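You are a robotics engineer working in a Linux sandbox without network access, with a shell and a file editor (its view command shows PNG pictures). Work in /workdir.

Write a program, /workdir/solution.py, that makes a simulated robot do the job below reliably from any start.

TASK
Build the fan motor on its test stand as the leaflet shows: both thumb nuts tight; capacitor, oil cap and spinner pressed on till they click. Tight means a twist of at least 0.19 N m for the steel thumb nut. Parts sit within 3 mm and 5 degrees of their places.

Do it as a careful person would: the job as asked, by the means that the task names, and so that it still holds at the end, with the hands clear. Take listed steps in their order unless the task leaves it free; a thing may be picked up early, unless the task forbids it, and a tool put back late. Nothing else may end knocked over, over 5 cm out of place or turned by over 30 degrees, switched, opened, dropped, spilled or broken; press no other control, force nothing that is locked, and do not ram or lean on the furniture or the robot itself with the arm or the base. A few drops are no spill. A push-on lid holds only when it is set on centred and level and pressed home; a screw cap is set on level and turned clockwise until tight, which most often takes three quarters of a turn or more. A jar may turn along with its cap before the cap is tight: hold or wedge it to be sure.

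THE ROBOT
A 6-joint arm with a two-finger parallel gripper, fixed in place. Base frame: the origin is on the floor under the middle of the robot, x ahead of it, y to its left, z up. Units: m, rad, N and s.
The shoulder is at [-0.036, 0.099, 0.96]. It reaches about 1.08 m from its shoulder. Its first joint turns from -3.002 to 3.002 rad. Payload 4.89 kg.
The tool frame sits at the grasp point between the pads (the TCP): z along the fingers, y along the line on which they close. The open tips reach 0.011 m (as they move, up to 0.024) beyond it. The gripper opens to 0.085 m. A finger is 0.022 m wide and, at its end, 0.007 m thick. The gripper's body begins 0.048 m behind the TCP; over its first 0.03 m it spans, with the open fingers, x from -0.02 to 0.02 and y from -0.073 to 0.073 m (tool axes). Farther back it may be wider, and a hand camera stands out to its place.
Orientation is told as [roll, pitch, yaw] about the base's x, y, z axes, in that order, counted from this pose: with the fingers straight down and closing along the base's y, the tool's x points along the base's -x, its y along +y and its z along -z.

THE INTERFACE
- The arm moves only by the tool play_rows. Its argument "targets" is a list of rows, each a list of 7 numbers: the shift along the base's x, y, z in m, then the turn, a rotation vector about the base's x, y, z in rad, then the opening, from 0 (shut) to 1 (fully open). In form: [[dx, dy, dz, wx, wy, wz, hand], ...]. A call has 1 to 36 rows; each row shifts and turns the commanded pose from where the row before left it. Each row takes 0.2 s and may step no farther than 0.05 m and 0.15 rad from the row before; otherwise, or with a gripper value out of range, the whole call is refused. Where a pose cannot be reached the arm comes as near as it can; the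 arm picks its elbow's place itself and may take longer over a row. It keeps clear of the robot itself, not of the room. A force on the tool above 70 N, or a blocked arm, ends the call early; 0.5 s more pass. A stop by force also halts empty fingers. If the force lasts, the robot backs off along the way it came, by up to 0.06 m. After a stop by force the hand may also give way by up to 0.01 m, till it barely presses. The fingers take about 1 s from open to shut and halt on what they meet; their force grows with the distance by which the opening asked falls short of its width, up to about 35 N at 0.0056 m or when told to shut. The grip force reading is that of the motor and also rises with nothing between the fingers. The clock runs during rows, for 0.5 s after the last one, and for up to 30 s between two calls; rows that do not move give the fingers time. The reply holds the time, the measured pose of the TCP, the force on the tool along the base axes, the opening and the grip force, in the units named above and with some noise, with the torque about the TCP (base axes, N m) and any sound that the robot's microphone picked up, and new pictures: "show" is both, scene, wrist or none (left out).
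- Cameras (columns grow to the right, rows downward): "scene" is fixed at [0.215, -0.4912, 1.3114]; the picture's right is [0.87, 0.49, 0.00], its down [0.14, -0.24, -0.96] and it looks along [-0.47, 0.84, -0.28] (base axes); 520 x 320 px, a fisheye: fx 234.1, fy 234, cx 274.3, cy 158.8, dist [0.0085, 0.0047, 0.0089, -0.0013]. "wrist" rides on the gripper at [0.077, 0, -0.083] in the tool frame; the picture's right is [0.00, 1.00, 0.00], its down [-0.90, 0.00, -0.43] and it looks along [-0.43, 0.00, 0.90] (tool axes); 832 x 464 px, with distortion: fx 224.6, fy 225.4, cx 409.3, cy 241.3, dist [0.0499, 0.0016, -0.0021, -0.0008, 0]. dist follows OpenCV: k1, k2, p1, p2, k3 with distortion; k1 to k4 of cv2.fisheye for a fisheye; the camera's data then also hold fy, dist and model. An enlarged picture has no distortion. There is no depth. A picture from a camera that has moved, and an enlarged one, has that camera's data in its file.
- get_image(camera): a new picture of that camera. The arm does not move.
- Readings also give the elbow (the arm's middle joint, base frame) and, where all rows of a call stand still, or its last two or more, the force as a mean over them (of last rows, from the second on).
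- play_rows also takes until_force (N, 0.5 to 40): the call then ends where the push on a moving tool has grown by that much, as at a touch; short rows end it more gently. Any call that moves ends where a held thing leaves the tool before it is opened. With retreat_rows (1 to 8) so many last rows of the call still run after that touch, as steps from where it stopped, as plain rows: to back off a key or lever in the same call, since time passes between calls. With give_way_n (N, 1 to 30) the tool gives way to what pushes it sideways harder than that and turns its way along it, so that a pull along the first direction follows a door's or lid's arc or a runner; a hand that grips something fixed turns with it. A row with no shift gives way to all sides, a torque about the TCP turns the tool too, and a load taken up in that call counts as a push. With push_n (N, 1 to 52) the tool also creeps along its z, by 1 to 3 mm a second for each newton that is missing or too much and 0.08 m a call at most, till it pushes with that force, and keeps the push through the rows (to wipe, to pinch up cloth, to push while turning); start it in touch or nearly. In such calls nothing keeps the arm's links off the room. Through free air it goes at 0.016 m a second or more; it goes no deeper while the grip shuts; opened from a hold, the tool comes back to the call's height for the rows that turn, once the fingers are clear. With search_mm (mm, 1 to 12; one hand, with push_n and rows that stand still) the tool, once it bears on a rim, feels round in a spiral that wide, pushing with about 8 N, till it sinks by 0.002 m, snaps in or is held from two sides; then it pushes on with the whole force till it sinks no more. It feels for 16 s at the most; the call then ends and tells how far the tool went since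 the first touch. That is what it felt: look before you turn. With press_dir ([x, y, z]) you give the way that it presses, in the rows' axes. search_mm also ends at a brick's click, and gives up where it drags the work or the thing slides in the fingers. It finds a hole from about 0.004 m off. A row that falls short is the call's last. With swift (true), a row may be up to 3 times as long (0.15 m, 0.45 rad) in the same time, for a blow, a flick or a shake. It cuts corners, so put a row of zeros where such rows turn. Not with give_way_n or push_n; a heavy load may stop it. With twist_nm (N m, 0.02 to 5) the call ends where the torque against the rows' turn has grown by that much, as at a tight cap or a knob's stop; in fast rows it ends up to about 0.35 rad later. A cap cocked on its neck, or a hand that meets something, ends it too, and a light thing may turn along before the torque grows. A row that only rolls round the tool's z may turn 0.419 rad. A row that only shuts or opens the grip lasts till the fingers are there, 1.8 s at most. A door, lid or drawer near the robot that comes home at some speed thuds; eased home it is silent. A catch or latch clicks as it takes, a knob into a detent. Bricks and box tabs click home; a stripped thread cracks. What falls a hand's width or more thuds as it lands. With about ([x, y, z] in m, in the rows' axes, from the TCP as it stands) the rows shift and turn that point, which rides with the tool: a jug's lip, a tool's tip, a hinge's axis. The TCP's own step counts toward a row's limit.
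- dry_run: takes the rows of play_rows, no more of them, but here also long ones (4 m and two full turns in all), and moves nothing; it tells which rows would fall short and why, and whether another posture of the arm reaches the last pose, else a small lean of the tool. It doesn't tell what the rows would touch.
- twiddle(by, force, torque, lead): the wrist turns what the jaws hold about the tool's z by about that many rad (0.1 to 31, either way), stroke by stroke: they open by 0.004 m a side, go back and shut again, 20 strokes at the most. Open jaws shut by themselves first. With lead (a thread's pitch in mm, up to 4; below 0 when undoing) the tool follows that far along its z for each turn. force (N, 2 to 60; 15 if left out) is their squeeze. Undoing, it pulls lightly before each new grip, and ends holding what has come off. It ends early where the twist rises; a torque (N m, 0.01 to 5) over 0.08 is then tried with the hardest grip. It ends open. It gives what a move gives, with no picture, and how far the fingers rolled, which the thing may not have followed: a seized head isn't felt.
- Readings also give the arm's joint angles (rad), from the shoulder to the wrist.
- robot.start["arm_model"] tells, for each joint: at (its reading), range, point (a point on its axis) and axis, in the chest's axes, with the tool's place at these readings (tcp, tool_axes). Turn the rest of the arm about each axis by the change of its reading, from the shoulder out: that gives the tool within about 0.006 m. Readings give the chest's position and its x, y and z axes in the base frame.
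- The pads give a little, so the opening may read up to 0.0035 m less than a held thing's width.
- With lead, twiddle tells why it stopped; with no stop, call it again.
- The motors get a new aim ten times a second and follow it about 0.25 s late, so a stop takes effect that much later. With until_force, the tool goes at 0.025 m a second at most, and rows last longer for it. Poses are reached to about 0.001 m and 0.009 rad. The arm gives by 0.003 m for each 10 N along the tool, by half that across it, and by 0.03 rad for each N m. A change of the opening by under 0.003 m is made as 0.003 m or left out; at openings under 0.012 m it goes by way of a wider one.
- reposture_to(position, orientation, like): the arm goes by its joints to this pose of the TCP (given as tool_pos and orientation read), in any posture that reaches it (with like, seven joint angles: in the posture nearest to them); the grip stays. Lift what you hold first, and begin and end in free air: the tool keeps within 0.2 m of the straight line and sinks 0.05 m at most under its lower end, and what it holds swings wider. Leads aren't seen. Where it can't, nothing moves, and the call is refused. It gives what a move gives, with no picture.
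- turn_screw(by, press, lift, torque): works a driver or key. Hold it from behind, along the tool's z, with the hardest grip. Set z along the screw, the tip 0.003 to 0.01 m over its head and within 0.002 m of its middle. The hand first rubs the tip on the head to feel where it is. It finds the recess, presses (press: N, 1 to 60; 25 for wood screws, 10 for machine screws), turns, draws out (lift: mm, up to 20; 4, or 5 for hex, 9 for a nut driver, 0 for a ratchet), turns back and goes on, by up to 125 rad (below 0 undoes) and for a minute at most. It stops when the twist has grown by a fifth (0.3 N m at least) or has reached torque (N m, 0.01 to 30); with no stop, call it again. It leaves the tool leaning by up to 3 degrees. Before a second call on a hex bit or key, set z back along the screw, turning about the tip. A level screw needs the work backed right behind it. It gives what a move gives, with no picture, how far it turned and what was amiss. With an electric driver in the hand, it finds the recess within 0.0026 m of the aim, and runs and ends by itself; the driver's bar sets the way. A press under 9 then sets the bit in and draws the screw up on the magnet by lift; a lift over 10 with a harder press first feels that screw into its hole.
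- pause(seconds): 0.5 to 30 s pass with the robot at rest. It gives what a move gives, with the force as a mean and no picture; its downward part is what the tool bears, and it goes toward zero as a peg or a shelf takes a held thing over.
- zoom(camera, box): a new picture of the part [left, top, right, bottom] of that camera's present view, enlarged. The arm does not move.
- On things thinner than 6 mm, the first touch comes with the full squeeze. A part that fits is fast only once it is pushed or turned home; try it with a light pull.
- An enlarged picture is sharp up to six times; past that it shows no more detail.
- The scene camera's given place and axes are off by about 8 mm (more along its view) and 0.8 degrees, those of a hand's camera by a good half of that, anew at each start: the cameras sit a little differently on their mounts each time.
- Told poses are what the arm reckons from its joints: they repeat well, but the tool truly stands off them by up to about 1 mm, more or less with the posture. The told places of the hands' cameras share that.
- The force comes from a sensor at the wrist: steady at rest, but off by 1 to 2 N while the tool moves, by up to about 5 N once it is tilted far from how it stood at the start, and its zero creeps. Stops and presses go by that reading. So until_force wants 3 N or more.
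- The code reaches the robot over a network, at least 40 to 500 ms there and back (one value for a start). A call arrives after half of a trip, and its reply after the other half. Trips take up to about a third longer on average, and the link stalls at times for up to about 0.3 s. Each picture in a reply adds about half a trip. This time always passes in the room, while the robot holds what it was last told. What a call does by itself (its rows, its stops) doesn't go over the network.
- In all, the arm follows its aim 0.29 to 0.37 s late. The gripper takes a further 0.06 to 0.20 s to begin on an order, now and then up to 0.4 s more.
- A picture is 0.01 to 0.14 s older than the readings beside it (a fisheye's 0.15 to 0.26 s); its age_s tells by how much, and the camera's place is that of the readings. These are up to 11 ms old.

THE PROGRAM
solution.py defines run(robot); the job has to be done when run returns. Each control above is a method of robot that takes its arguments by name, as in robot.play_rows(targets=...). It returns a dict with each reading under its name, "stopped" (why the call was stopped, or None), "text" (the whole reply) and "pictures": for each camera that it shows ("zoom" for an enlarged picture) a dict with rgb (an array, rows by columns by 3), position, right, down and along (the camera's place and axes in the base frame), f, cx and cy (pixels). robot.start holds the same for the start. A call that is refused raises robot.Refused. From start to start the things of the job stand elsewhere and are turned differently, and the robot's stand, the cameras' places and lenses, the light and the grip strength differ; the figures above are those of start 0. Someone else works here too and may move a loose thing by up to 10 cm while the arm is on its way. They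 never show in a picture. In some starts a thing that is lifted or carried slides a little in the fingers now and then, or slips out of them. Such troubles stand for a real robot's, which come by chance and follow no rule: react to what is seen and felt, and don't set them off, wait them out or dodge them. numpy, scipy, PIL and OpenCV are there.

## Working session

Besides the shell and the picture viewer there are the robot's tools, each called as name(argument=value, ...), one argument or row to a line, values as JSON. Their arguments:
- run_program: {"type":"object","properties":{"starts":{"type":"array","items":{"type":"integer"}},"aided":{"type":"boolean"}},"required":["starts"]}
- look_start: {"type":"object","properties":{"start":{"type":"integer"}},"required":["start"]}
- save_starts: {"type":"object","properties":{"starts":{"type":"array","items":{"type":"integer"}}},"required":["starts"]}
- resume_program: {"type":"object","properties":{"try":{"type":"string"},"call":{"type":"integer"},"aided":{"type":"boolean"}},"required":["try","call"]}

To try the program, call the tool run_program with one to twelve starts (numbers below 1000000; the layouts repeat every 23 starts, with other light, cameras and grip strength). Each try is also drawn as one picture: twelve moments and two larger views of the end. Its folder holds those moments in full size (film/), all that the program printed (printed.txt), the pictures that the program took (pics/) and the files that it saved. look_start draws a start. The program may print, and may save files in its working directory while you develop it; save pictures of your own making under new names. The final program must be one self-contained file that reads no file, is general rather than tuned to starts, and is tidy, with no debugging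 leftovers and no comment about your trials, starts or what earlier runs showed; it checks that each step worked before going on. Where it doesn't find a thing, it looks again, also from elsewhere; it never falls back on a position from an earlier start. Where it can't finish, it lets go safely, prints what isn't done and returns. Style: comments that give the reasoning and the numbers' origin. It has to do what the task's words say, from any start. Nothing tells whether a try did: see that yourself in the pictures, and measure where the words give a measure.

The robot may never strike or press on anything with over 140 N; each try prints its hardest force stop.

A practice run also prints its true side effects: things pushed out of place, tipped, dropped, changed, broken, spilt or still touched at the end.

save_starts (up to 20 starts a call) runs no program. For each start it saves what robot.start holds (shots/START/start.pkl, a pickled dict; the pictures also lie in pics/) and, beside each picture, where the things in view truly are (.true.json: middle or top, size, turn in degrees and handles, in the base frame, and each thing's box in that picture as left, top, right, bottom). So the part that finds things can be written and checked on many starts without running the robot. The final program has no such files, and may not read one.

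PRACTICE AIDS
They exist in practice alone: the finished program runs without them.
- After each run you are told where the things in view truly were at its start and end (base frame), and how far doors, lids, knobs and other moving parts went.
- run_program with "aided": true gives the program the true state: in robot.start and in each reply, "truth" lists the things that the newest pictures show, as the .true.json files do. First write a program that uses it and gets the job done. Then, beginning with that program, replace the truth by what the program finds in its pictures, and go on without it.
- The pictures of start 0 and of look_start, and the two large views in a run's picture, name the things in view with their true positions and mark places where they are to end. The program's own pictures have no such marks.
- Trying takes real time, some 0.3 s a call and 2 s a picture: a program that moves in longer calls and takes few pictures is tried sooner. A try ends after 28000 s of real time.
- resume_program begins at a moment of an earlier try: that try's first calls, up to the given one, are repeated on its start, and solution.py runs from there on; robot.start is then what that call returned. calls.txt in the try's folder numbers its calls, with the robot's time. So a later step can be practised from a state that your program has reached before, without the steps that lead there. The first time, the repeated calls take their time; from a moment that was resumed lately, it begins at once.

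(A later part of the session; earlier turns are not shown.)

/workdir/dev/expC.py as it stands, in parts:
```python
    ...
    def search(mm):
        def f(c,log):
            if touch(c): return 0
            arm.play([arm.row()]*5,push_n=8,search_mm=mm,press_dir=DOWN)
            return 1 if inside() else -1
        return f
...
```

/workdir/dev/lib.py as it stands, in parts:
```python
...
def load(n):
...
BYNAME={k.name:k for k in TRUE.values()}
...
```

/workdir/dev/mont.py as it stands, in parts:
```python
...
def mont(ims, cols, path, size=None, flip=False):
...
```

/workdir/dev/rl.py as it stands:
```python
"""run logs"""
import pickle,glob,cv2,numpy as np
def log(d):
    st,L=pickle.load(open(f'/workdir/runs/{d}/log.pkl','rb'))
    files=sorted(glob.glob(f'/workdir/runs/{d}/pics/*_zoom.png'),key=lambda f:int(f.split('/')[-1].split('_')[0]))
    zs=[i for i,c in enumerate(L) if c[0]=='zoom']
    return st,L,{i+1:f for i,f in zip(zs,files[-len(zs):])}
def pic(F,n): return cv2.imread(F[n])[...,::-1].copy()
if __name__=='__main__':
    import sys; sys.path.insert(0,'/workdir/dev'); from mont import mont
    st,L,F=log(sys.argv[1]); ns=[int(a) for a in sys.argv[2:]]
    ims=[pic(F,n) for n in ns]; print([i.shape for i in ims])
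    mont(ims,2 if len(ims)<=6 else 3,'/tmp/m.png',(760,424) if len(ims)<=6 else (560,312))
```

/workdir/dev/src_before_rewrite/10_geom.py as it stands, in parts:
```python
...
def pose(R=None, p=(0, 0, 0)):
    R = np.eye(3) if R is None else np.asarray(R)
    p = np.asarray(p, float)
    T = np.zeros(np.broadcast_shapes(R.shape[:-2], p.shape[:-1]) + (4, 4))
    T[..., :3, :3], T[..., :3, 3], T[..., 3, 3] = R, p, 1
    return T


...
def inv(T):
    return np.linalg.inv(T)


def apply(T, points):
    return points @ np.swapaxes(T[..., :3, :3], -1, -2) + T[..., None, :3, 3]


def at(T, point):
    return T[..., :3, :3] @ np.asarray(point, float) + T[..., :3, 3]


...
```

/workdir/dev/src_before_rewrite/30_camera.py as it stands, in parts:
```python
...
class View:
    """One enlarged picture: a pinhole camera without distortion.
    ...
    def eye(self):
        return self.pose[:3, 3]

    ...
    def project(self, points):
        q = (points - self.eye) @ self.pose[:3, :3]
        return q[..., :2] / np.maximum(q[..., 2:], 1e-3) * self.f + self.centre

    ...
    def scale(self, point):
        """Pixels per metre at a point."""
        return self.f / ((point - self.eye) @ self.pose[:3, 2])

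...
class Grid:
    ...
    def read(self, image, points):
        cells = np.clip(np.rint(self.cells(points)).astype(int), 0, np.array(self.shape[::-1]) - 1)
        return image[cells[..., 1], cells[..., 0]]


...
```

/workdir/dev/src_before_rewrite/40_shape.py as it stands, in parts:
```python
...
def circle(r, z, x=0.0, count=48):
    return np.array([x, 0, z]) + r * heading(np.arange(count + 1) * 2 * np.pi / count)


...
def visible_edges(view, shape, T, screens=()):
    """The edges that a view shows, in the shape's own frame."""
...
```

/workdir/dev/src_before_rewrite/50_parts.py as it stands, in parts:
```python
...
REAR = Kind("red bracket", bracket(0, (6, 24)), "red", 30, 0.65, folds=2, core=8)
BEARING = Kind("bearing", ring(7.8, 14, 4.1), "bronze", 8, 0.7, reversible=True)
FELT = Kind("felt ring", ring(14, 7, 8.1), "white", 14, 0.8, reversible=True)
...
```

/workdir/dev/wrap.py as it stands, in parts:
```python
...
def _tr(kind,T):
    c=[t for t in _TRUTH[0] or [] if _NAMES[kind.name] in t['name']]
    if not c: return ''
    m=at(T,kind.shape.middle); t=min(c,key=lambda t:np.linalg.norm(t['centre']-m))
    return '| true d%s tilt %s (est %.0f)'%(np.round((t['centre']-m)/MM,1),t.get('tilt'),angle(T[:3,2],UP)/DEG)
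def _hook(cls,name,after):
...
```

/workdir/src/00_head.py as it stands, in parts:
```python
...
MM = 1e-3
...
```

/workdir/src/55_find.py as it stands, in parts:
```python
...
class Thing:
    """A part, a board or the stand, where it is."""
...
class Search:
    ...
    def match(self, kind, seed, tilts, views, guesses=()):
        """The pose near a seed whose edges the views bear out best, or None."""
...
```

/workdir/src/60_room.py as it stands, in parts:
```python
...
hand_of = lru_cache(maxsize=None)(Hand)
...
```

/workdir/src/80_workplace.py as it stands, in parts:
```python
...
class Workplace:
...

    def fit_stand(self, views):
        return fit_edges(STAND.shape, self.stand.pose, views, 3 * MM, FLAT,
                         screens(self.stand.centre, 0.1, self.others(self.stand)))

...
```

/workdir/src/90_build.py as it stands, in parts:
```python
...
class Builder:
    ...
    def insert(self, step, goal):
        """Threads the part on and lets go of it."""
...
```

View /workdir/runs/023_start0/film.png

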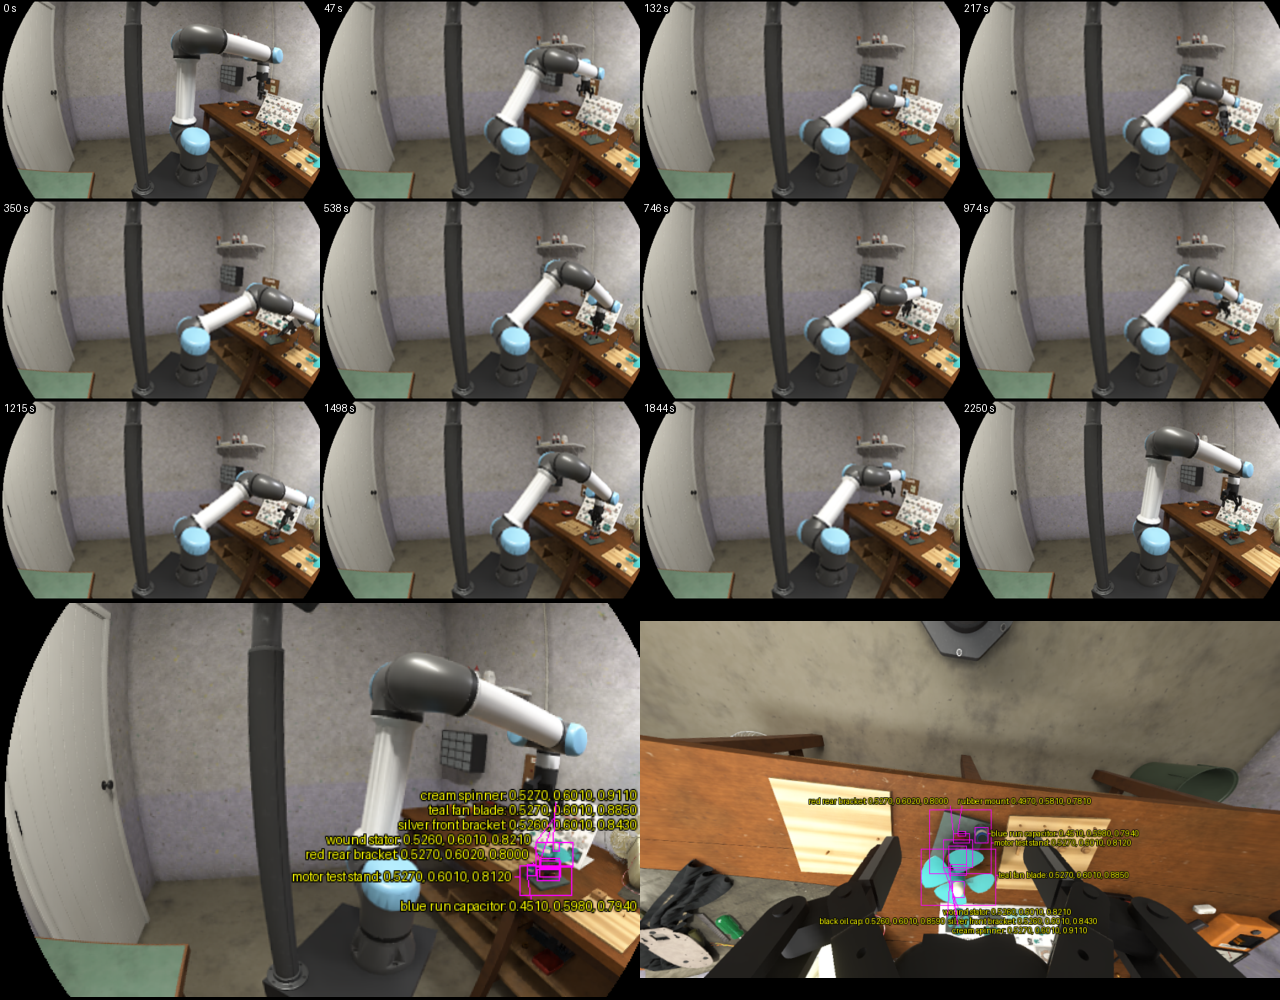

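```bash
cd /workdir && cat > tr.sh <<'EOF'
#!/bin/bash
# usage: tr.sh rundir [fromstep [tostep]]  (compact trace)
python3 - "$@" <<'PY'
import sys,re
L=open('/workdir/runs/%s/trace.txt'%sys.argv[1]).read().split('\n')
a=int(sys.argv[2]) if len(sys.argv)>2 else -1; b=int(sys.argv[3]) if len(sys.argv)>3 else 99
step=-1; out=[]
for l in L:
    if l.startswith('STEP'): step=int(l.split()[1])
    if not a<=step<=b or re.match(r'     [a-z]',l): continue
    l=re.sub(r' +',' ',l); l=re.sub(r'stopped in row (\d+): the force on the tool changed.*',r'T\1',l); l=re.sub(r'stopped in row (\d+): the torque grew.*',r'TWIST\1',l)
    l=re.sub(r' cpu\d$','',l).replace('[ ','[').replace(' ]',']').replace('until=','u').replace('| true d','|').replace('see_hold True','hold')
    if 'u3.5' in l and not re.search(r'T\d+$',l) or re.search(r'insert *$',l): continue
    if 'fit_stand' in l and float(l.split()[3][1:])>.5 and max(abs(float(v)) for v in l.split('[')[1].split(']')[0].split())<.7: continue
    if 'hold still0' in l and 's- ' in l and ('tilt' not in l or abs(float(l.split('tilt ')[1].split()[0])-float(l.split('est ')[1][:-1].split(')')[0]))<2.5): continue
    k='P' if 'push_' in l else 'W' if 'twist=' in l and 'TWIST' not in l else None
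    if k and len(out)>1 and out[-1][0]==k and out[-2][0]==k: out[-1]=(k,l,out[-1][2]+1)
    else: out.append((k,l,2))
for k,l,n in out: print(l[:170]+(' (x%d)'%n if n>2 else ''))
PY
EOF
./tr.sh 023_start0 10
```

```text
STEP 10 thumb nut at call 510
 #516 confirm thumb nut True s0.82 [580.92 378.98 769.89] tilt0.0 yaw1.4 |[1.1 -1. -1.4] tilt 0 (est 0)
 #523 hold still- s0.81/0.81 moved [0.15 0.63 0.06] [-0.13 -0.23 0.1] |[1. -1.9 -1.3] tilt 0 (est 0)
 #524 take c0.1 w25.0/24.8 ff34 phi0 pick0 place0 goal [-36. 0. 96.3] tilt0.0 yaw180.0 last look s0.81
 #532 t1142 u3.5 [-35.97 0.25 96.91] F [-0.8 -2.8 1.1] Tz0.01 w24.8 T15
 #542 fit_rotor tip [-0.16 1.49 149.73] s0.45 |[1.1 -1.3 -0.4] tilt 0 (est 1)
 #542 seat thumb nut 5.5 s0.74 [-36.23 0.31 96.55] tilt0.5 yaw-180.0 |[0.6 -1.2 -0.7] tilt 0 (est 1)
 #542 stroke 90 deg, lean 18
 #548 t1173 twist=0.22 [-35.19 0.4 96.92] F [3.5 -2. 0.2] Tz0.01 w24.4 
 #640 t1410 twist=0.22 [-35.45 0.65 97.04] F [3.2 -0.2 0.3] Tz0.10 w24.0  (x24)
 #644 t1418 twist=0.22 [-35.37 2.12 97.12] F [-0.8 1. -0.6] Tz-0.25 w24.0 TWIST3
 #649 t1429 twist=0.22 [-35.78 1.86 97.54] F [-1.3 0.7 0.4] Tz-0.27 w24.0 TWIST2
 #654 t1442 twist=0.22 [-35.39 2.36 97.18] F [-2.8 -1. 1.6] Tz-0.33 w24.0 TWIST2
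 #658 screw True
 #665 fit_rotor tip [-0.12 1.26 149.83] s0.49 |[1.3 -1.7 -0.5] tilt 0 (est 1)
 #665 seat thumb nut -0.3 s0.66 [-36.1 0.2 90.71] tilt0.1 yaw180.0 |[0.7 -1.3 -0.8] tilt 0 (est 0)
 #665 fit DONE thumb nut t1462 mem549
STEP 11 thumb nut at call 665
 #672 confirm thumb nut True s0.84 [648.49 479.73 769.6] tilt0.0 yaw-11.8 |[0.5 -1.7 -1.1] tilt 0 (est 0)
 #679 hold still- s0.88/0.88 moved [-0.05 1.01 -0.14] [-0.04 -0.21 0.18] |[0.6 -1.3 -0.3] tilt 0 (est 0)
 #680 take c0.1 w25.0/24.8 ff35 phi0 pick0 place0 goal [36. 0. 96.3] tilt0.0 yaw180.0 last look s0.78
 #684 hold still1.00 s- moved [0. 0. 0.] [0. 0. 0.] |[0.8 -1.3 -1.6] tilt 0 (est 0)
 #688 t1504 u3.5 [35.93 -0.04 96.92] F [-0.8 -0.1 0.3] Tz0.02 w24.8 T15
 #698 fit_rotor tip [0.13 0.51 149.07] s0.46 |[1.1 -1.5 0.3] tilt 0 (est 0)
 #698 seat thumb nut 5.9 s0.65 [35.7 0.37 96.88] tilt1.6 yaw-180.0 |[0.7 -1.3 -1.] tilt 0 (est 2)
 #698 stroke 120 deg, lean 25
 #704 t1537 twist=0.22 [34.17 4.23 99.87] F [7.5 0.8 0.6] Tz0.11 w24.8 
 #772 t1742 twist=0.22 [34.41 3.68 100.02] F [-0.7 -0.4 0.7] Tz0.19 w24.8  (x18)
 #776 t1752 twist=0.22 [33.23 -0.33 99.85] F [-2.2 1.6 1.7] Tz-0.20 w24.8 TWIST5
 #781 t1764 twist=0.22 [33.89 -1.52 99.65] F [-1.7 0.2 1.6] Tz-0.27 w24.8 TWIST2
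 #786 t1777 twist=0.22 [34.24 -0.97 99.67] F [-1.4 -0.8 1.9] Tz-0.18 w24.8 TWIST2
 #790 screw True
 #797 fit_rotor tip [-0.04 0.27 148.88] s0.45 |[1.4 -1.4 0.5] tilt 0 (est 0)
 #797 seat thumb nut -0.3 s0.63 [35.81 0.25 90.68] tilt1.1 yaw-180.0 |[1.1 -1.1 -0.8] tilt 0 (est 1)
 #797 fit DONE thumb nut t1798 mem549
STEP 12 bearing at call 797
 #803 confirm bearing True s0.93 [394.3 767.53 769.59] tilt0.0 yaw3.8 |[0.7 -1.5 -0.6] tilt 0 (est 0)
 #810 hold still- s0.83/0.83 moved [-0.03 0.86 -0.11] [-0.22 0.08 -0.62] |[1.2 -2. -0.7] tilt 0 (est 1)
 #811 take c6.5 w15.6/15.1 ff34 phi0 pick0 place0 goal [0. 0. 91.] tilt0.0 yaw30.0 last look s0.87
 #812 t1827 [14.94 -210.85 161.57] F [-0.3 0.3 -0.1] Tz-0.03 w0.0 heard: thud stopped in row 6: the held thing left the tool; the commanded pose is 
 #814 insert raised Mishap('bearing: it slipped out of the fingers')
 #821 confirm bearing False s0.93 [393.28 767.61 922.2] tilt0.5 yaw64.9 |[-1.3 -3.6 -153.2] tilt 0 (est 0)
 #839 confirm bearing True s0.92 [390.45 764.94 769.75] tilt0.0 yaw-10.2 |[1.6 -0.9 -0.8] tilt 0 (est 0)
 #839 seek bearing
 #846 hold still- s0.84/0.84 moved [-0.1 0.92 -0.07] [-0.07 -0.07 -0.8] |[0.9 -1.7 -0.8] tilt 1 (est 0)
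 #847 take c6.5 w15.6/15.1 ff35 phi0 pick0 place0 goal [0. 0. 91.] tilt0.0 yaw30.0 last look s0.90
 #850 hold still0.21 s0.81/0.84 moved [-0.03 -2.09 -0.04] [0.4 -0.22 1.84] |[0.3 -0.5 -1.3] tilt 1 (est 1)
 #856 t1926 u3.5 [-0.74 0.85 96.93] F [-0.3 0.8 1.] Tz0.00 w15.1 T17
 #857 t1928 u3.5 [-0.66 0.95 96.64] F [0.1 0.9 0.4] Tz0.00 w15.1 T4
 #858 t1930 push_=4.7 [-0.43 0.81 91.04] F [-0.4 -2.4 5.9] Tz-0.02 w15.1 
 #868 fit_rotor tip [0.29 0.24 149.25] s0.47 |[1.2 -1.5 0.1] tilt 0 (est 0)
 #868 seat bearing -0.2 s0.72 [0.41 0.1 90.77] tilt1.2 yaw30.0 |[1.4 -1.4 -0.4] tilt 0 (est 1)
 #868 fit DONE bearing t1949 mem550 cpu16
STEP 13 felt ring at call 868
 #874 confirm felt ring True s0.79 [270.72 819.95 775.72] tilt0.0 yaw-2.1 |[1.3 -0.9 -1.2] tilt 0 (est 0)
 #881 hold still- s0.55/0.55 moved [-0.41 0.64 0.07] [-0.1 0.03 0.54] |[1.4 -1.6 -0.2] tilt 1 (est 0)
 #882 take c3.6 w28.0/25.6 ff8 phi0 pick0 place0 goal [-0. -0. 97.] tilt0.0 yaw165.0 last look s0.88
 #885 hold still0.10 s0.52/0.60 moved [-0.76 0.01 2.31] [-0.06 -1.98 -0.07] |[-1.1 -2. 2.1] tilt 2 (est 2)
 #891 t2002 u3.5 [0.76 0.08 102.14] F [-0.6 0.3 0.4] Tz0.00 w25.6 T11
 #892 t2003 u3.5 [0.65 0.01 102.14] F [-0.2 0.7 0.3] Tz-0.01 w25.6 T4
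 #893 t2005 push_=4.8 [-0.04 0.15 101.64] F [-2.1 -0.8 4.7] Tz0.00 w25.6 
 #899 t2017 push_=4.8 [-0.65 -0.61 99.12] F [2. -0.6 0.3] Tz0.00 w25.2  (x7)
 #900 t2019 u3.5 [-0.75 -0.42 97.71] F [0.1 -0.3 0.1] Tz-0.01 w25.6 T4
 #909 fit_rotor tip [0.27 0.09 149.14] s0.44 |[1.3 -1.7 0.2] tilt 0 (est 0)
 #909 seat felt ring -0.2 s0.74 [-0.2 0.31 96.81] tilt1.1 yaw165.0 |[1.1 -1.7 -0.9] tilt 0 (est 1)
 #909 fit DONE felt ring t2033 mem550
STEP 14 oil cap at call 909
 #915 confirm oil cap True s0.83 [664.82 295.71 769.74] tilt0.0 yaw-3.8 |[0.2 -1.7 -1.2] tilt 0 (est 0)
 #922 hold still- s0.80/0.80 moved [0.09 0.69 -0.05] [-0.27 -0.06 -0.07] |[-0.1 -2.1 -0.3] tilt 0 (est 0)
 #923 take c4.2 w34.3/33.6 ff34 phi0 pick0 place0 goal [0. 0. 90.3] tilt0.0 yaw-165.0 last look s0.86
 #926 hold still0.04 s0.81/0.82 moved [-0.59 0.15 -0.28] [-0.26 -0.12 0.21] |[0.7 -1.2 -0.6] tilt 1 (est 1)
 #932 t2090 u3.5 [0.39 0.41 92.24] F [-0.5 -0.2 1.1] Tz0.01 w33.6 T23
 #933 t2093 u12 [0.58 0.16 91.14] F [-0.8 0.6 0.1] Tz0.01 w33.6 heard: snap T9
 #942 fit_rotor tip [0.32 0.51 149.59] s0.48 |[1.2 -1.5 -0.2] tilt 0 (est 0)
 #942 seat oil cap 0.4 s0.76 [0.58 0.15 90.72] tilt0.5 yaw-164.9 |[0.7 -1.3 -0.8] tilt 0 (est 0)
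 #942 fit DONE oil cap t2106 mem550
STEP 15 fan blade at call 942
 #948 confirm fan blade True s0.69 [817.13 372.49 769.9] tilt1.0 yaw90.2 |[0.8 -1.3 -0.9] tilt 1 (est 1)
 #955 hold still- s0.67/0.67 moved [0.05 0.4 -0.11] [0.06 0.24 0.19] |[0.5 -1.8 -1.2] tilt 1 (est 1)
 #956 take c1.7 w30.0/30.0 ff35 phi0 pick1 place0 goal [0. 0. 111.2] tilt0.0 yaw180.0 last look s0.69
 #959 hold still0.50 s0.64/0.64 moved [-0.4 -0.04 0.06] [-0.21 0.05 0.04] |[0.6 -0.9 -0.8] tilt 1 (est 0)
 #960 fit_stand v1 s0.40 [-0.11 -0.01 -0.] tilt0.0 yaw0.1
 #965 t2159 u3.5 [-0.44 0.25 111.67] F [-0.3 -0.3 0.2] Tz-0.01 w30.0 T34
 #975 fit_stand v2 s0.44 [0. -0.31 0.] tilt0.0 yaw0.1
 #975 fit_rotor tip [0.26 0.52 148.91] s0.48 |[1.5 -1.6 0.5] tilt 0 (est 0)
 #975 seat fan blade 0.4 s0.66 [-0.11 0.51 111.61] tilt0.7 yaw179.5 |[1.1 -1.7 -1.2] tilt 1 (est 1)
 #975 fit DONE fan blade t2174 mem550
STEP 16 spinner at call 975
 #984 confirm spinner True s0.69 [700.21 260.21 769.94] tilt0.0 yaw-8.0
 #991 hold still- s0.63/0.63 moved [0.07 0.37 -0.04] [0.02 0.02 -0.03]
 #992 take c1.4 w22.0/21.6 ff35 phi0 pick0 place0 goal [-0. -0. 141.] tilt0.0 yaw180.0 last look s0.88
 #995 hold still0.20 s0.66/0.70 moved [-0.4 0.08 -0.18] [-0.01 -0.02 0.11]
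 #996 fit_stand v1 s0.46 [-0.15 -0.07 -0.] tilt0.0 yaw0.1
 #999 t2222 u3.5 [-0.44 0.91 142.32] F [-0.3 0.1 1.1] Tz0.01 w21.6 T19
 #1001 t2226 u12 [0.22 -0.13 142.12] F [-0.2 -0.1 11.6] Tz0.01 w21.6 
 #1002 t2230 u30 [-0.93 0.03 138.23] F [-0.9 -1.4 23.9] Tz-0.01 w21.6 heard: snap 
 #1011 fit_stand v2 s0.45 [-0.1 0.12 -0.] tilt0.0 yaw0.0
 #1011 fit_rotor tip [-0. -0. 149.5] s0.00 |[1.4 -1.9 -0.1] tilt 0 (est 0)
 #1011 seat spinner -0.4 s0.87 [-0.06 0.35 140.63] tilt0.3 yaw180.0
 #1011 fit DONE spinner t2244 mem550
```

```bash
cd /workdir && grep -n zoom runs/023_start0/calls.txt | awk -F'[: ]' '{printf "%s ",$1}' | cut -c1-600; echo; head -5 runs/023_start0/calls.txt; python3 - <<'EOF'
import sys; sys.path.insert(0,'/workdir/dev')
import rl
st,L,F=rl.log('023_start0'); print([n for n in F if 285<n<345 or 870<n<912])
EOF
```

```text
2 4 6 8 10 12 14 16 18 20 22 24 26 28 30 32 34 36 38 40 42 44 46 48 50 52 56 58 61 64 68 71 76 84 86 90 93 98 99 120 122 125 128 132 135 140 141 162 164 167 170 174 177 181 182 209 212 215 219 223 226 231 232 250 253 256 258 262 265 270 271 286 288 291 294 298 301 306 307 336 339 342 345 349 352 357 358 370 373 376 379 383 386 391 392 420 423 426 429 433 436 440 441 454 457 460 463 466 469 472 475 478 481 485 488 493 494 507 510 513 516 520 523 528 529 539 542 662 665 668 672 676 679 684 685 695 698 794 797 800 803 807 810 818 821 824 827 830 833 836 839 843 846 850 851 865 868 871 874 878 881

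1 3.0 s play_rows
2 3.4 s zoom
3 8.1 s play_rows
4 8.4 s zoom
5 10.9 s play_rows
[286, 288, 291, 294, 298, 301, 306, 307, 336, 339, 342, 871, 874, 878, 881, 885, 886, 906, 909]
```

```bash
cd /workdir && python3 dev/rl.py 023_start0 298 301 306 336 339 885; ./tr.sh 023_start4 5 5;  ./tr.sh 023_start15 5 5
```

```text
[(461, 832, 3), (461, 832, 3), (461, 832, 3), (461, 832, 3), (461, 832, 3), (461, 832, 3)]
STEP 5 felt ring at call 238
 #244 confirm felt ring True s0.89 [271.66 825.89 774.84] tilt0.0 yaw3.4 |[0.3 -1.9 -0.3] tilt 0 (est 0)
 #252 take raised Mishap('felt ring: the fingers did not close on it as they should')
 #259 confirm felt ring True s0.67 [272.89 825.55 774.46] tilt0.0 yaw-4.2 |[0.1 -1.5 0.] tilt 0 (est 0)
 #266 hold still- s0.53/0.53 moved [-1.2 -1.29 -0.52] [-0.2 -0.49 0.55] |[1.7 -2. 1.5] tilt 6 (est 1)
 #267 t543 u15 [346.91 -59.21 25.82] F [-0.4 0.1 0.] Tz0.01 w23.5 stopped in row 4: the held thing left the tool; the commanded pose is 
 #269 take raised Mishap('felt ring: it slipped out of the fingers')
 #276 confirm felt ring True s0.85 [274.23 826.52 776.66] tilt13.2 yaw1.9 |[-0. -1.7 -0.1] tilt 14 (est 13)
 #283 hold still- s0.60/0.60 moved [0.13 0.13 0.21] [-0.13 0.52 -0.04] |[-0.4 -1.5 0.1] tilt 14 (est 14)
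 #284 take c3.3 w28.0/25.5 ff7 phi7 pick7 place6 goal [0. 0. 39.5] tilt0.0 yaw180.0 last look s0.88
 #288 hold still0.10 s0.46/0.52 moved [-0.48 -0.11 1.89] [-0.09 -1.13 0.49] |[-1.8 -0.8 1.9] tilt 1 (est 1)
 #292 t584 u3.5 [-0.25 0.27 45.69] F [-0.3 0.4 1.1] Tz0.03 w25.5 T12
 #293 t586 u3.5 [-0.25 0.27 45.69] F [-0.1 -0.2 1.4] Tz0.04 w25.5 T4
 #294 t588 push_=5.3 [-0.53 -0.76 45.3] F [-1.4 -1.3 6.2] Tz0.03 w26.0 
 #303 t604 push_=5.3 [-1.56 -0.95 44.39] F [-2.9 -0.5 6.2] Tz0.02 w25.5  (x10)
 #305 t606 u3.5 [-1.38 -1.09 44.29] F [-0.3 -0.2 1.4] Tz0.04 w25.5 T4
 #306 t608 push_=5.3 [-1.59 -1.26 44.19] F [-1.3 -0.3 4.7] Tz0.02 w25.5 
 #316 t625 push_=5.3 [-2.26 -2.07 42.89] F [-1.7 -4. 7.5] Tz0.02 w25.5  (x11)
 #318 t628 u3.5 [-1.74 -1.92 42.28] F [0.1 0. 0.7] Tz0.01 w25.5 T5
 #319 t630 push_=5.3 [-1.47 -2.04 42.] F [0.8 -2.3 4.9] Tz0.02 w25.5 
 #329 t647 push_=5.3 [-1.55 -2.38 41.89] F [-1.6 -4.7 4.4] Tz0.02 w25.5  (x11)
 #330 t649 u3.5 [-1.51 -2.35 41.88] F [-1.7 -2.7 2.5] Tz0.02 w25.5 T4
 #347 seat felt ring None s0.79 [-0.49 -1.37 44.86] tilt25.2 yaw-156.7 |[-0.2 -2.5 -0.2] tilt 25 (est 25)
 #353 confirm felt ring True s0.86 [566.73 633.39 804.81] tilt25.1 yaw-0.6 |[-0.4 -2.7 0.] tilt 25 (est 25)
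 #360 hold still- s0.44/0.44 moved [-0.31 0. -0.1] [-0.01 -1.59 0.03] |[-0.4 -1.6 -0.] tilt 26 (est 25)
 #361 take c8.7 w28.0/25.2 ff6 phi10 pick22 place12 goal [0. -0. 39.5] tilt0.0 yaw-0.0 last look s0.86
 #365 hold still0.24 s0.43/0.49 moved [-0.26 -1.48 0.83] [3.64 -1.34 1.43] |[1.7 -2.2 1.] tilt 2 (est 4)
 #366 fit_stand v1 s0.75 [0.78 0.49 -0.] tilt0.0 yaw-0.2
 #371 insert raised Mishap('felt ring: it slipped out of the fingers')
 #378 seat felt ring 0.1 s0.92 [0.52 -0.67 39.58] tilt0.3 yaw0.0 |[-0.3 -1.8 -0.3] tilt 0 (est 0)
 #378 fit DONE felt ring t729 mem478 cpu19
STEP 5 felt ring at call 329
 #335 confirm felt ring True s0.91 [271.42 822.92 775.81] tilt0.0 yaw5.8 |[0.6 1.1 -1.3] tilt 0 (est 0)
 #343 take raised Mishap('felt ring: the fingers did not close on it as they should')
 #350 confirm felt ring True s0.86 [270.92 823.24 775.68] tilt0.0 yaw2.7 |[0.1 0.8 -1.2] tilt 0 (est 0)
 #357 hold still- s0.68/0.68 moved [-0.17 0.62 0.16] [0.04 0.26 -0.92] |[0.3 0.5 -0.] tilt 0 (est 0)
 #358 take c4.1 w28.0/25.5 ff5 phi0 pick0 place0 goal [-0. 0. 39.5] tilt0.0 yaw165.0 last look s0.89
 #362 hold still0.36 s0.65/0.66 moved [-0.4 -1.01 -0.02] [0.13 0.11 1.46] |[-0. 0.8 -0.6] tilt 0 (est 0)
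 #366 t761 u3.5 [0.11 -0.18 47.54] F [-0.8 -0.4 0.6] Tz0.02 w25.5 T8
 #367 t763 u3.5 [0.03 -0.12 47.54] F [-0.5 -0.3 0.6] Tz0.03 w25.5 T4
 #368 t765 push_=3.7 [-0.16 -0.11 47.46] F [-0.7 -0.8 3.9] Tz0.01 w25.5 
 #370 t768 push_=3.7 [-1.03 -0.11 45.44] F [0. -0.4 1.4] Tz0.00 w25.5  (x3)
 #371 t770 u3.5 [-1.03 -0.11 42.44] F [-0.5 -0.2 0.2] Tz0.01 w25.5 T6
 #382 seat felt ring 0.2 s0.87 [-1.04 -0.05 39.7] tilt1.0 yaw165.0 |[-0.1 0.9 -0.8] tilt 0 (est 1)
 #382 fit DONE felt ring t787 mem474 cpu11
```

View /tmp/m.png

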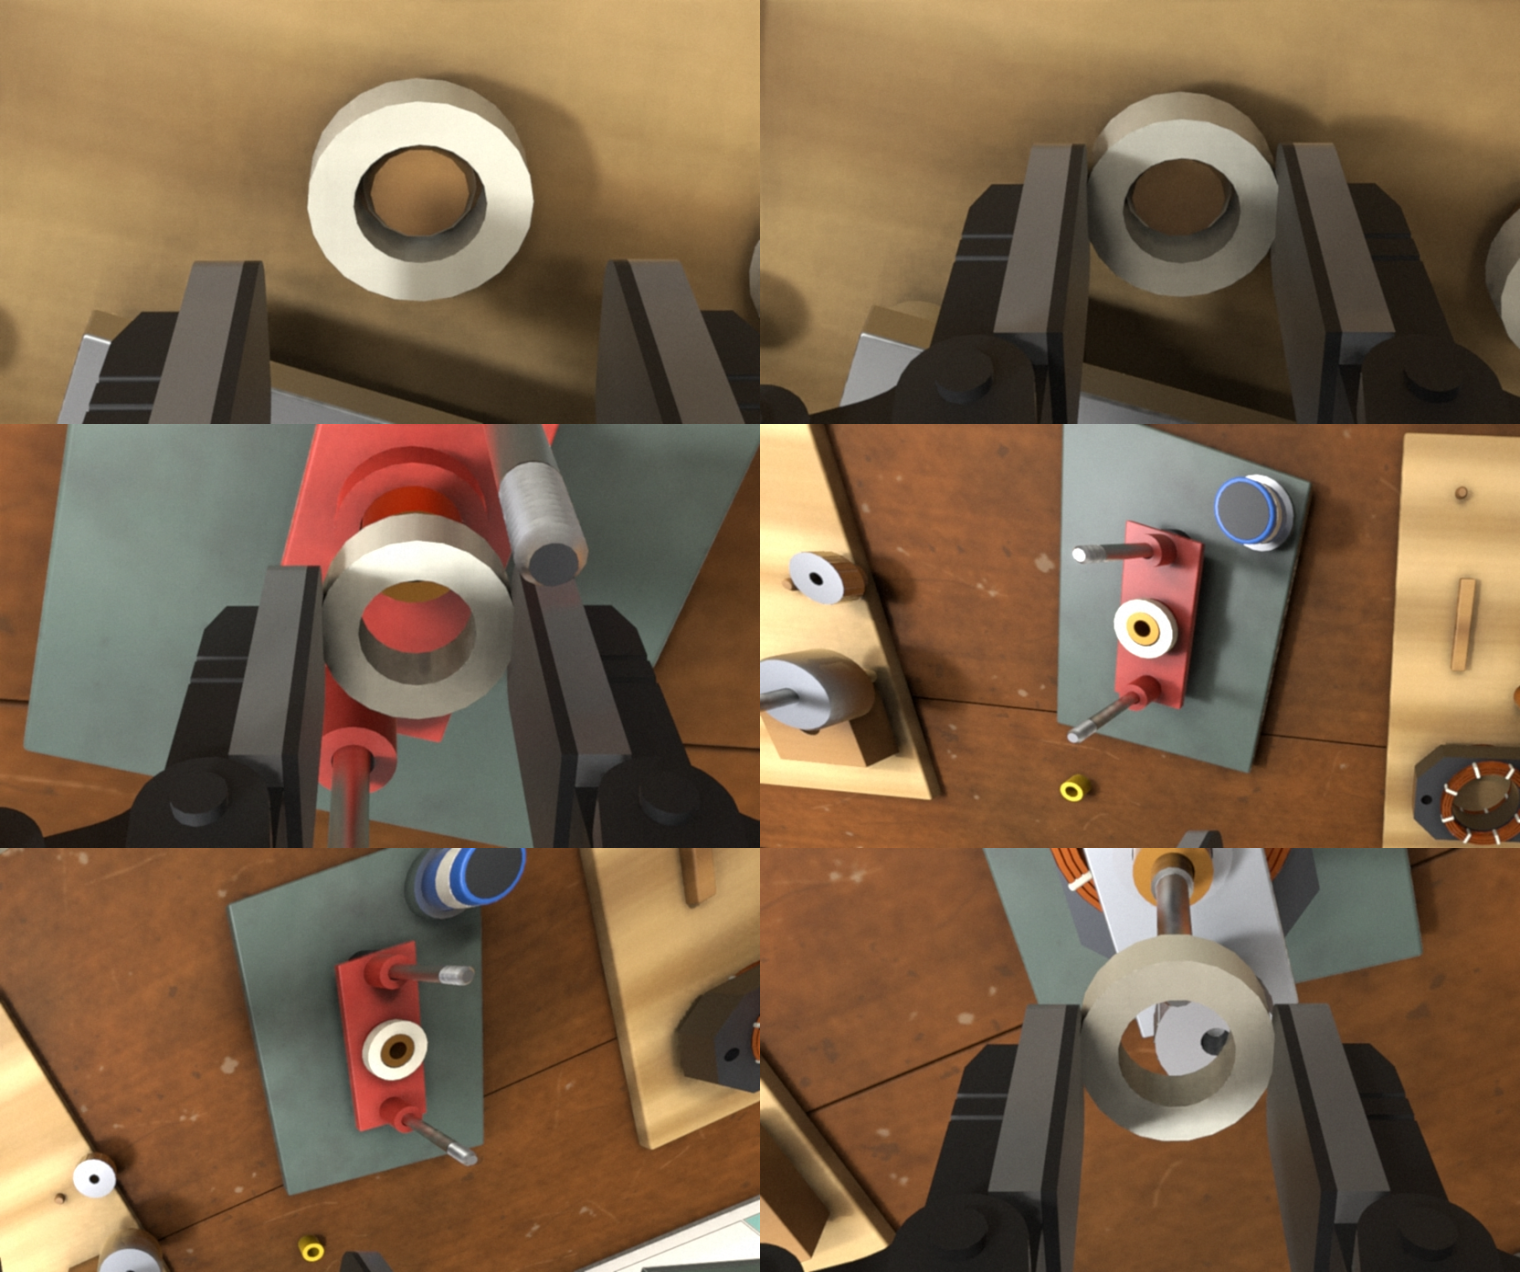

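```bash
cd /workdir && cat dev/draw.py | head -40; cat > dev/st.py <<'EOF'
from draw import *
import rl
def state(d,k):
    st=pickle.load(open(f'/workdir/runs/{d}/state{k}.pkl','rb'))
    st['things']=[Thing(BYNAME[a],T,s) for a,T,s,f in st['things']]; return st
_c={}
def view(d,n,st):
    if d not in _c: _c[d]=rl.log(d)
    s,L,F=_c[d]; r=L[n-1][2]
    tool=pose(Rotation.from_euler("xyz",r["orientation"]).as_matrix()@np.diag([-1.,1,-1]),r["tool_pos"]); gap=round(r['width']/MM)
    v=View(dict(r['pictures']['zoom'],rgb=rl.pic(F,n)),st['work']['mount_error'],[(hand_of(gap,gap).fingers,tool)]); v.tool=tool; v.truth=r.get('truth'); v.width=r['width']
    return v
def crop(v,items,c,r,size=600,scr=()):
    k=size/2/(r*v.scale(c)); o=v.project(c)-size/2/k
    im=cv2.warpAffine(v.rgb,k*np.c_[np.eye(2),-o],(size,size),flags=cv2.INTER_CUBIC)
    for (shape,T),col in zip(items,[(0,255,0),(0,120,255),(255,0,255),(255,255,0)]*4):
        for p in (v.project(apply(T,visible_edges(v,shape,T,scr)[0]))-o)*k: cv2.circle(im,tuple(np.int32(p*16)),20,col,-1,cv2.LINE_AA,4)
    return im
EOF
cd dev; python3 - <<'EOF'
from st import *
s=state('023_start0',6); S=s['things'][0].pose
on=[t for t in s['things'] if np.linalg.norm((t.centre-S[:3,3])[:2])<.01 and t.kind in(FELT,BEARING,REAR)]
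for t in on: print(t.kind.name,(inv(S)@t.pose)[:3,3]/MM)
ims=[crop(view('023_start0',n,s),[(t.kind.shape,t.pose) for t in on],at(S,[0,0,.04]),.025) for n in (286,288,336,339)]
mont(ims,2,'/tmp/m.png')
EOF
```

```text
from lib import *
def overlay(view, items, crop=None, size=None, dots=True):
    im=view.rgb.copy(); off=np.zeros(2); k=1
    if crop is not None:
        c=view.project(crop[0]); h=crop[1]*view.scale(crop[0]); k=size/(2*h); off=c-h
        im=cv2.warpAffine(im,np.array([[k,0,-off[0]*k],[0,k,-off[1]*k]]),(size,size),flags=cv2.INTER_CUBIC)
    for it in items:
        S,T=it[:2]; col=it[2] if len(it)>2 else (0,255,0)
        _,px,_,ln=outline_in(view,T,*visible_edges(view,S,T))
        for u in (px[ln>0]-off)*k: cv2.circle(im,tuple(np.round(u*16).astype(int)),14,col,-1,cv2.LINE_AA,4)
    return np.ascontiguousarray(im[::-1,::-1])
def label(im,t,y=16):
    cv2.putText(im,t,(3,y),0,.5,(0,0,0),3); cv2.putText(im,t,(3,y),0,.5,(255,255,255),1); return im
def fit_dims(make,dims,free,obs,reaches=(3,2,1.5,1,.7,.5,.5,.5)):
    """obs: list of [T, views]; joint fit of poses and dims"""
    dims=dict(dims)
    for rc in reaches:
        S=make(**dims); Ss=[make(**dict(dims,**{f:dims[f]+1e-3})) for f in free]
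        n=len(free); H=np.eye(n)*1e-2; g=np.zeros(n)
        for o in obs:
            o[0]=T=fit_edges(S,o[0],o[1],rc*MM,rounds=3)[0] if rc<=1 else o[0]
            Js=[];rs=[];ws=[]
            c=at(T,S.middle)
            for v in o[1]:
                P,px,nr,ln=outline_in(v,T,*S.edges(at(inv(T),v.eye))); ok=ln>.3
                if ok.sum()<8: continue
                sc=v.scale(c); wd=max(rc*MM*sc,2); off,cl=nearest_edge(v,px[ok],nr[ok],int(np.ceil(wd)))
                cols=[]
                for S2 in Ss:
                    p2=outline_in(v,T,*S2.edges(at(inv(T),v.eye)))[1]
                    cols.append(dot(p2-px,nr)[ok]/1e-3 if p2.shape==px.shape else 0*off)
                flat=(px-v.centre)/v.f; pull=np.c_[nr,-dot(nr,flat)]@v.pose[:3,:3].T*v.scale(P)[:,None]
                Js.append(np.c_[np.array(cols).T,pull[ok]*MM,np.cross(P-c,pull)[ok]*.03]);rs.append(off);ws.append(cl*ln[ok]/sc/MM/(1+(off/(.35*wd))**2))
            J=np.vstack(Js);r=np.concatenate(rs);w=np.concatenate(ws)
            A=(J.T*w)@J; b=(J.T*w)@r; A[n:,n:]+=np.eye(6)*1e-1
            K=np.linalg.inv(A[n:,n:]); H+=A[:n,:n]-A[:n,n:]@K@A[n:,:n]; g+=b[:n]-A[:n,n:]@K@b[n:]
            o[2:]=[(K,A[n:,:n],b[n:],c)]
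        x=np.linalg.solve(H,g)
        for f,e in zip(free,x): dims[f]+=e
        for o in obs:
red bracket [-0.0067  0.2388 27.3621]
felt ring [-1.8718  0.3093 39.9054]
bearing [ 0.8987  0.186  33.6144]Traceback (most recent call last):
  File "<stdin>", line 5, in <module>
  File "/workdir/dev/st.py", line 10, in view
    tool=pose(Rotation.from_euler("xyz",r["orientation"]).as_matrix()@np.diag([-1.,1,-1]),r["tool_pos"]); gap=round(r['width']/MM)
                                        ~^^^^^^^^^^^^^^^
KeyError: 'orientation'
```

View /tmp/m.png

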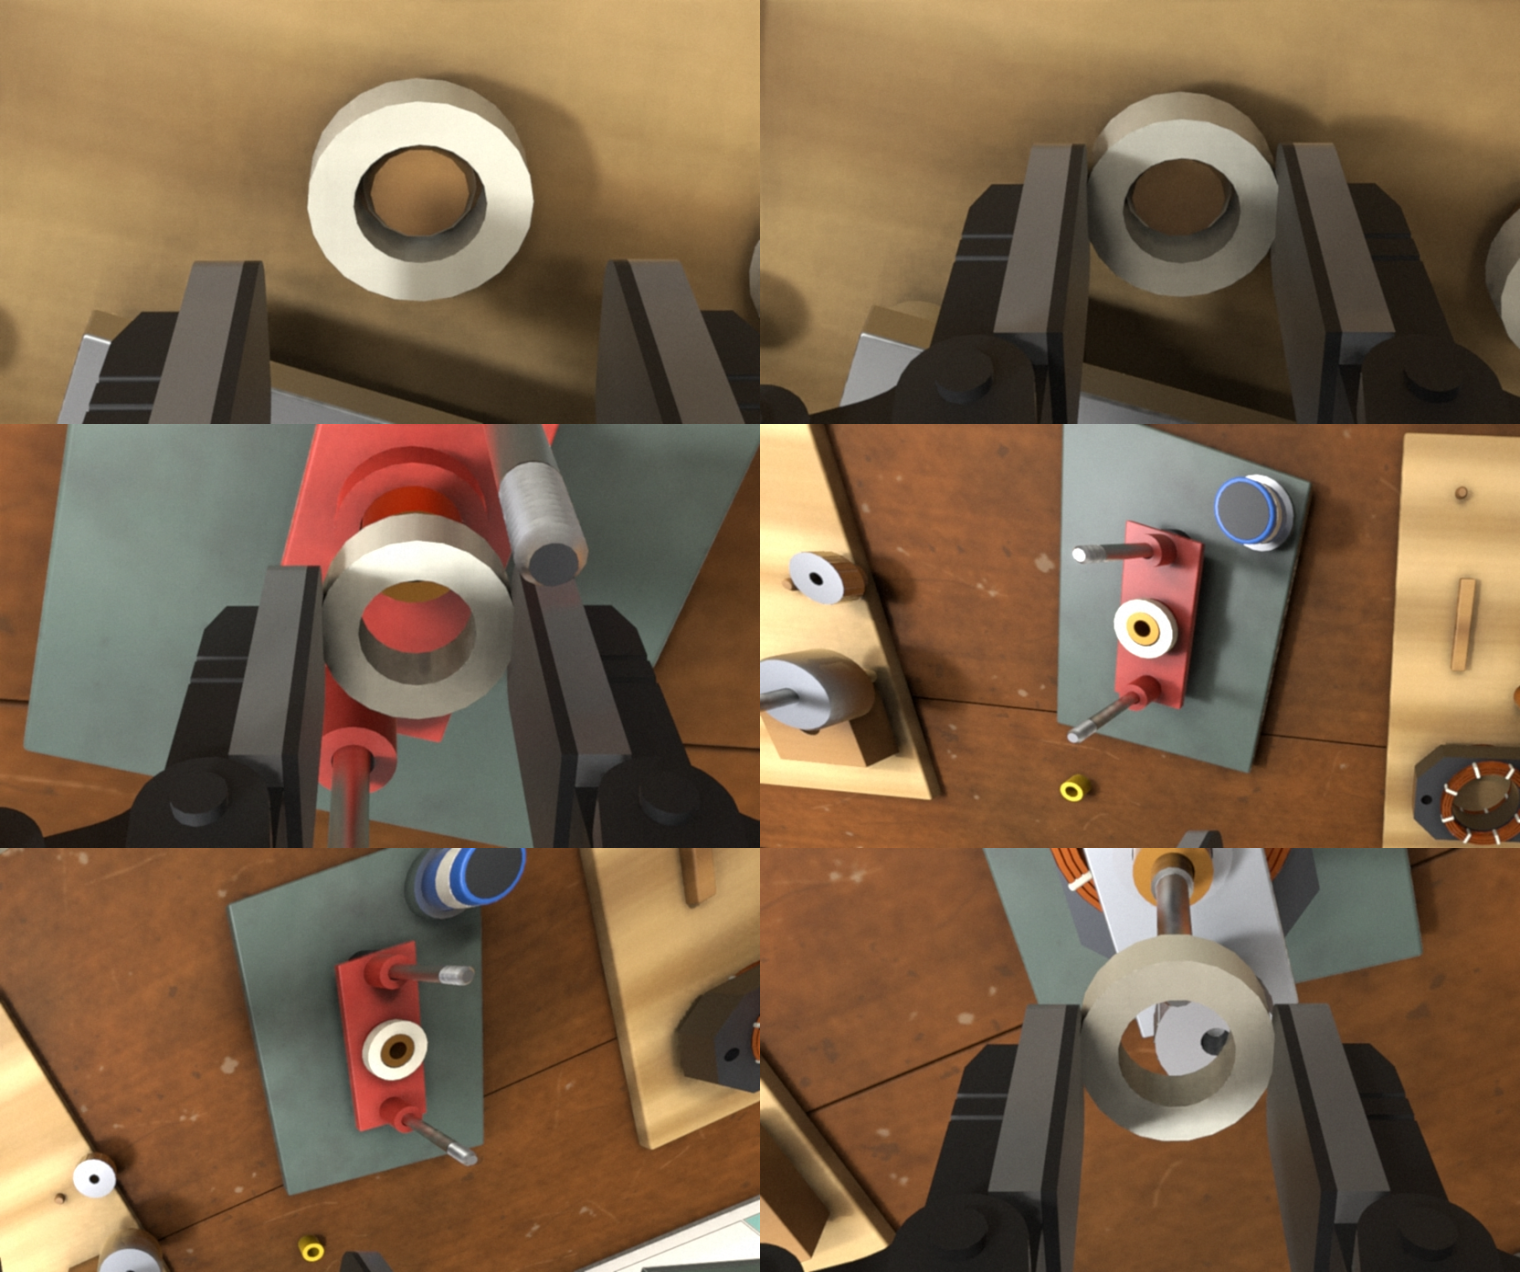

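```bash
cd /workdir/dev; python3 - <<'EOF'
import re
s=open('st.py').read()
s=s.replace("s,L,F=_c[d]; r=L[n-1][2]\n","s,L,F=_c[d]; z=L[n-1][2]; r=dict([c[2] for c in L[:n] if c[0]!='zoom'][-1],pictures=z['pictures'],truth=z.get('truth'))\n")
open('st.py','w').write(s)
EOF
python3 - <<'EOF'
from st import *
s=state('023_start0',6); S=s['things'][0].pose
on=[t for t in s['things'] if np.linalg.norm((t.centre-S[:3,3])[:2])<.01 and t.kind in(FELT,BEARING,REAR)]
ims=[crop(view('023_start0',n,s),[(t.kind.shape,t.pose) for t in on],at(S,[0,0,.04]),.022,480) for n in (286,288,336,339)]
mont(ims,2,'/tmp/m.png')
EOF
```

```text
(no output)
```

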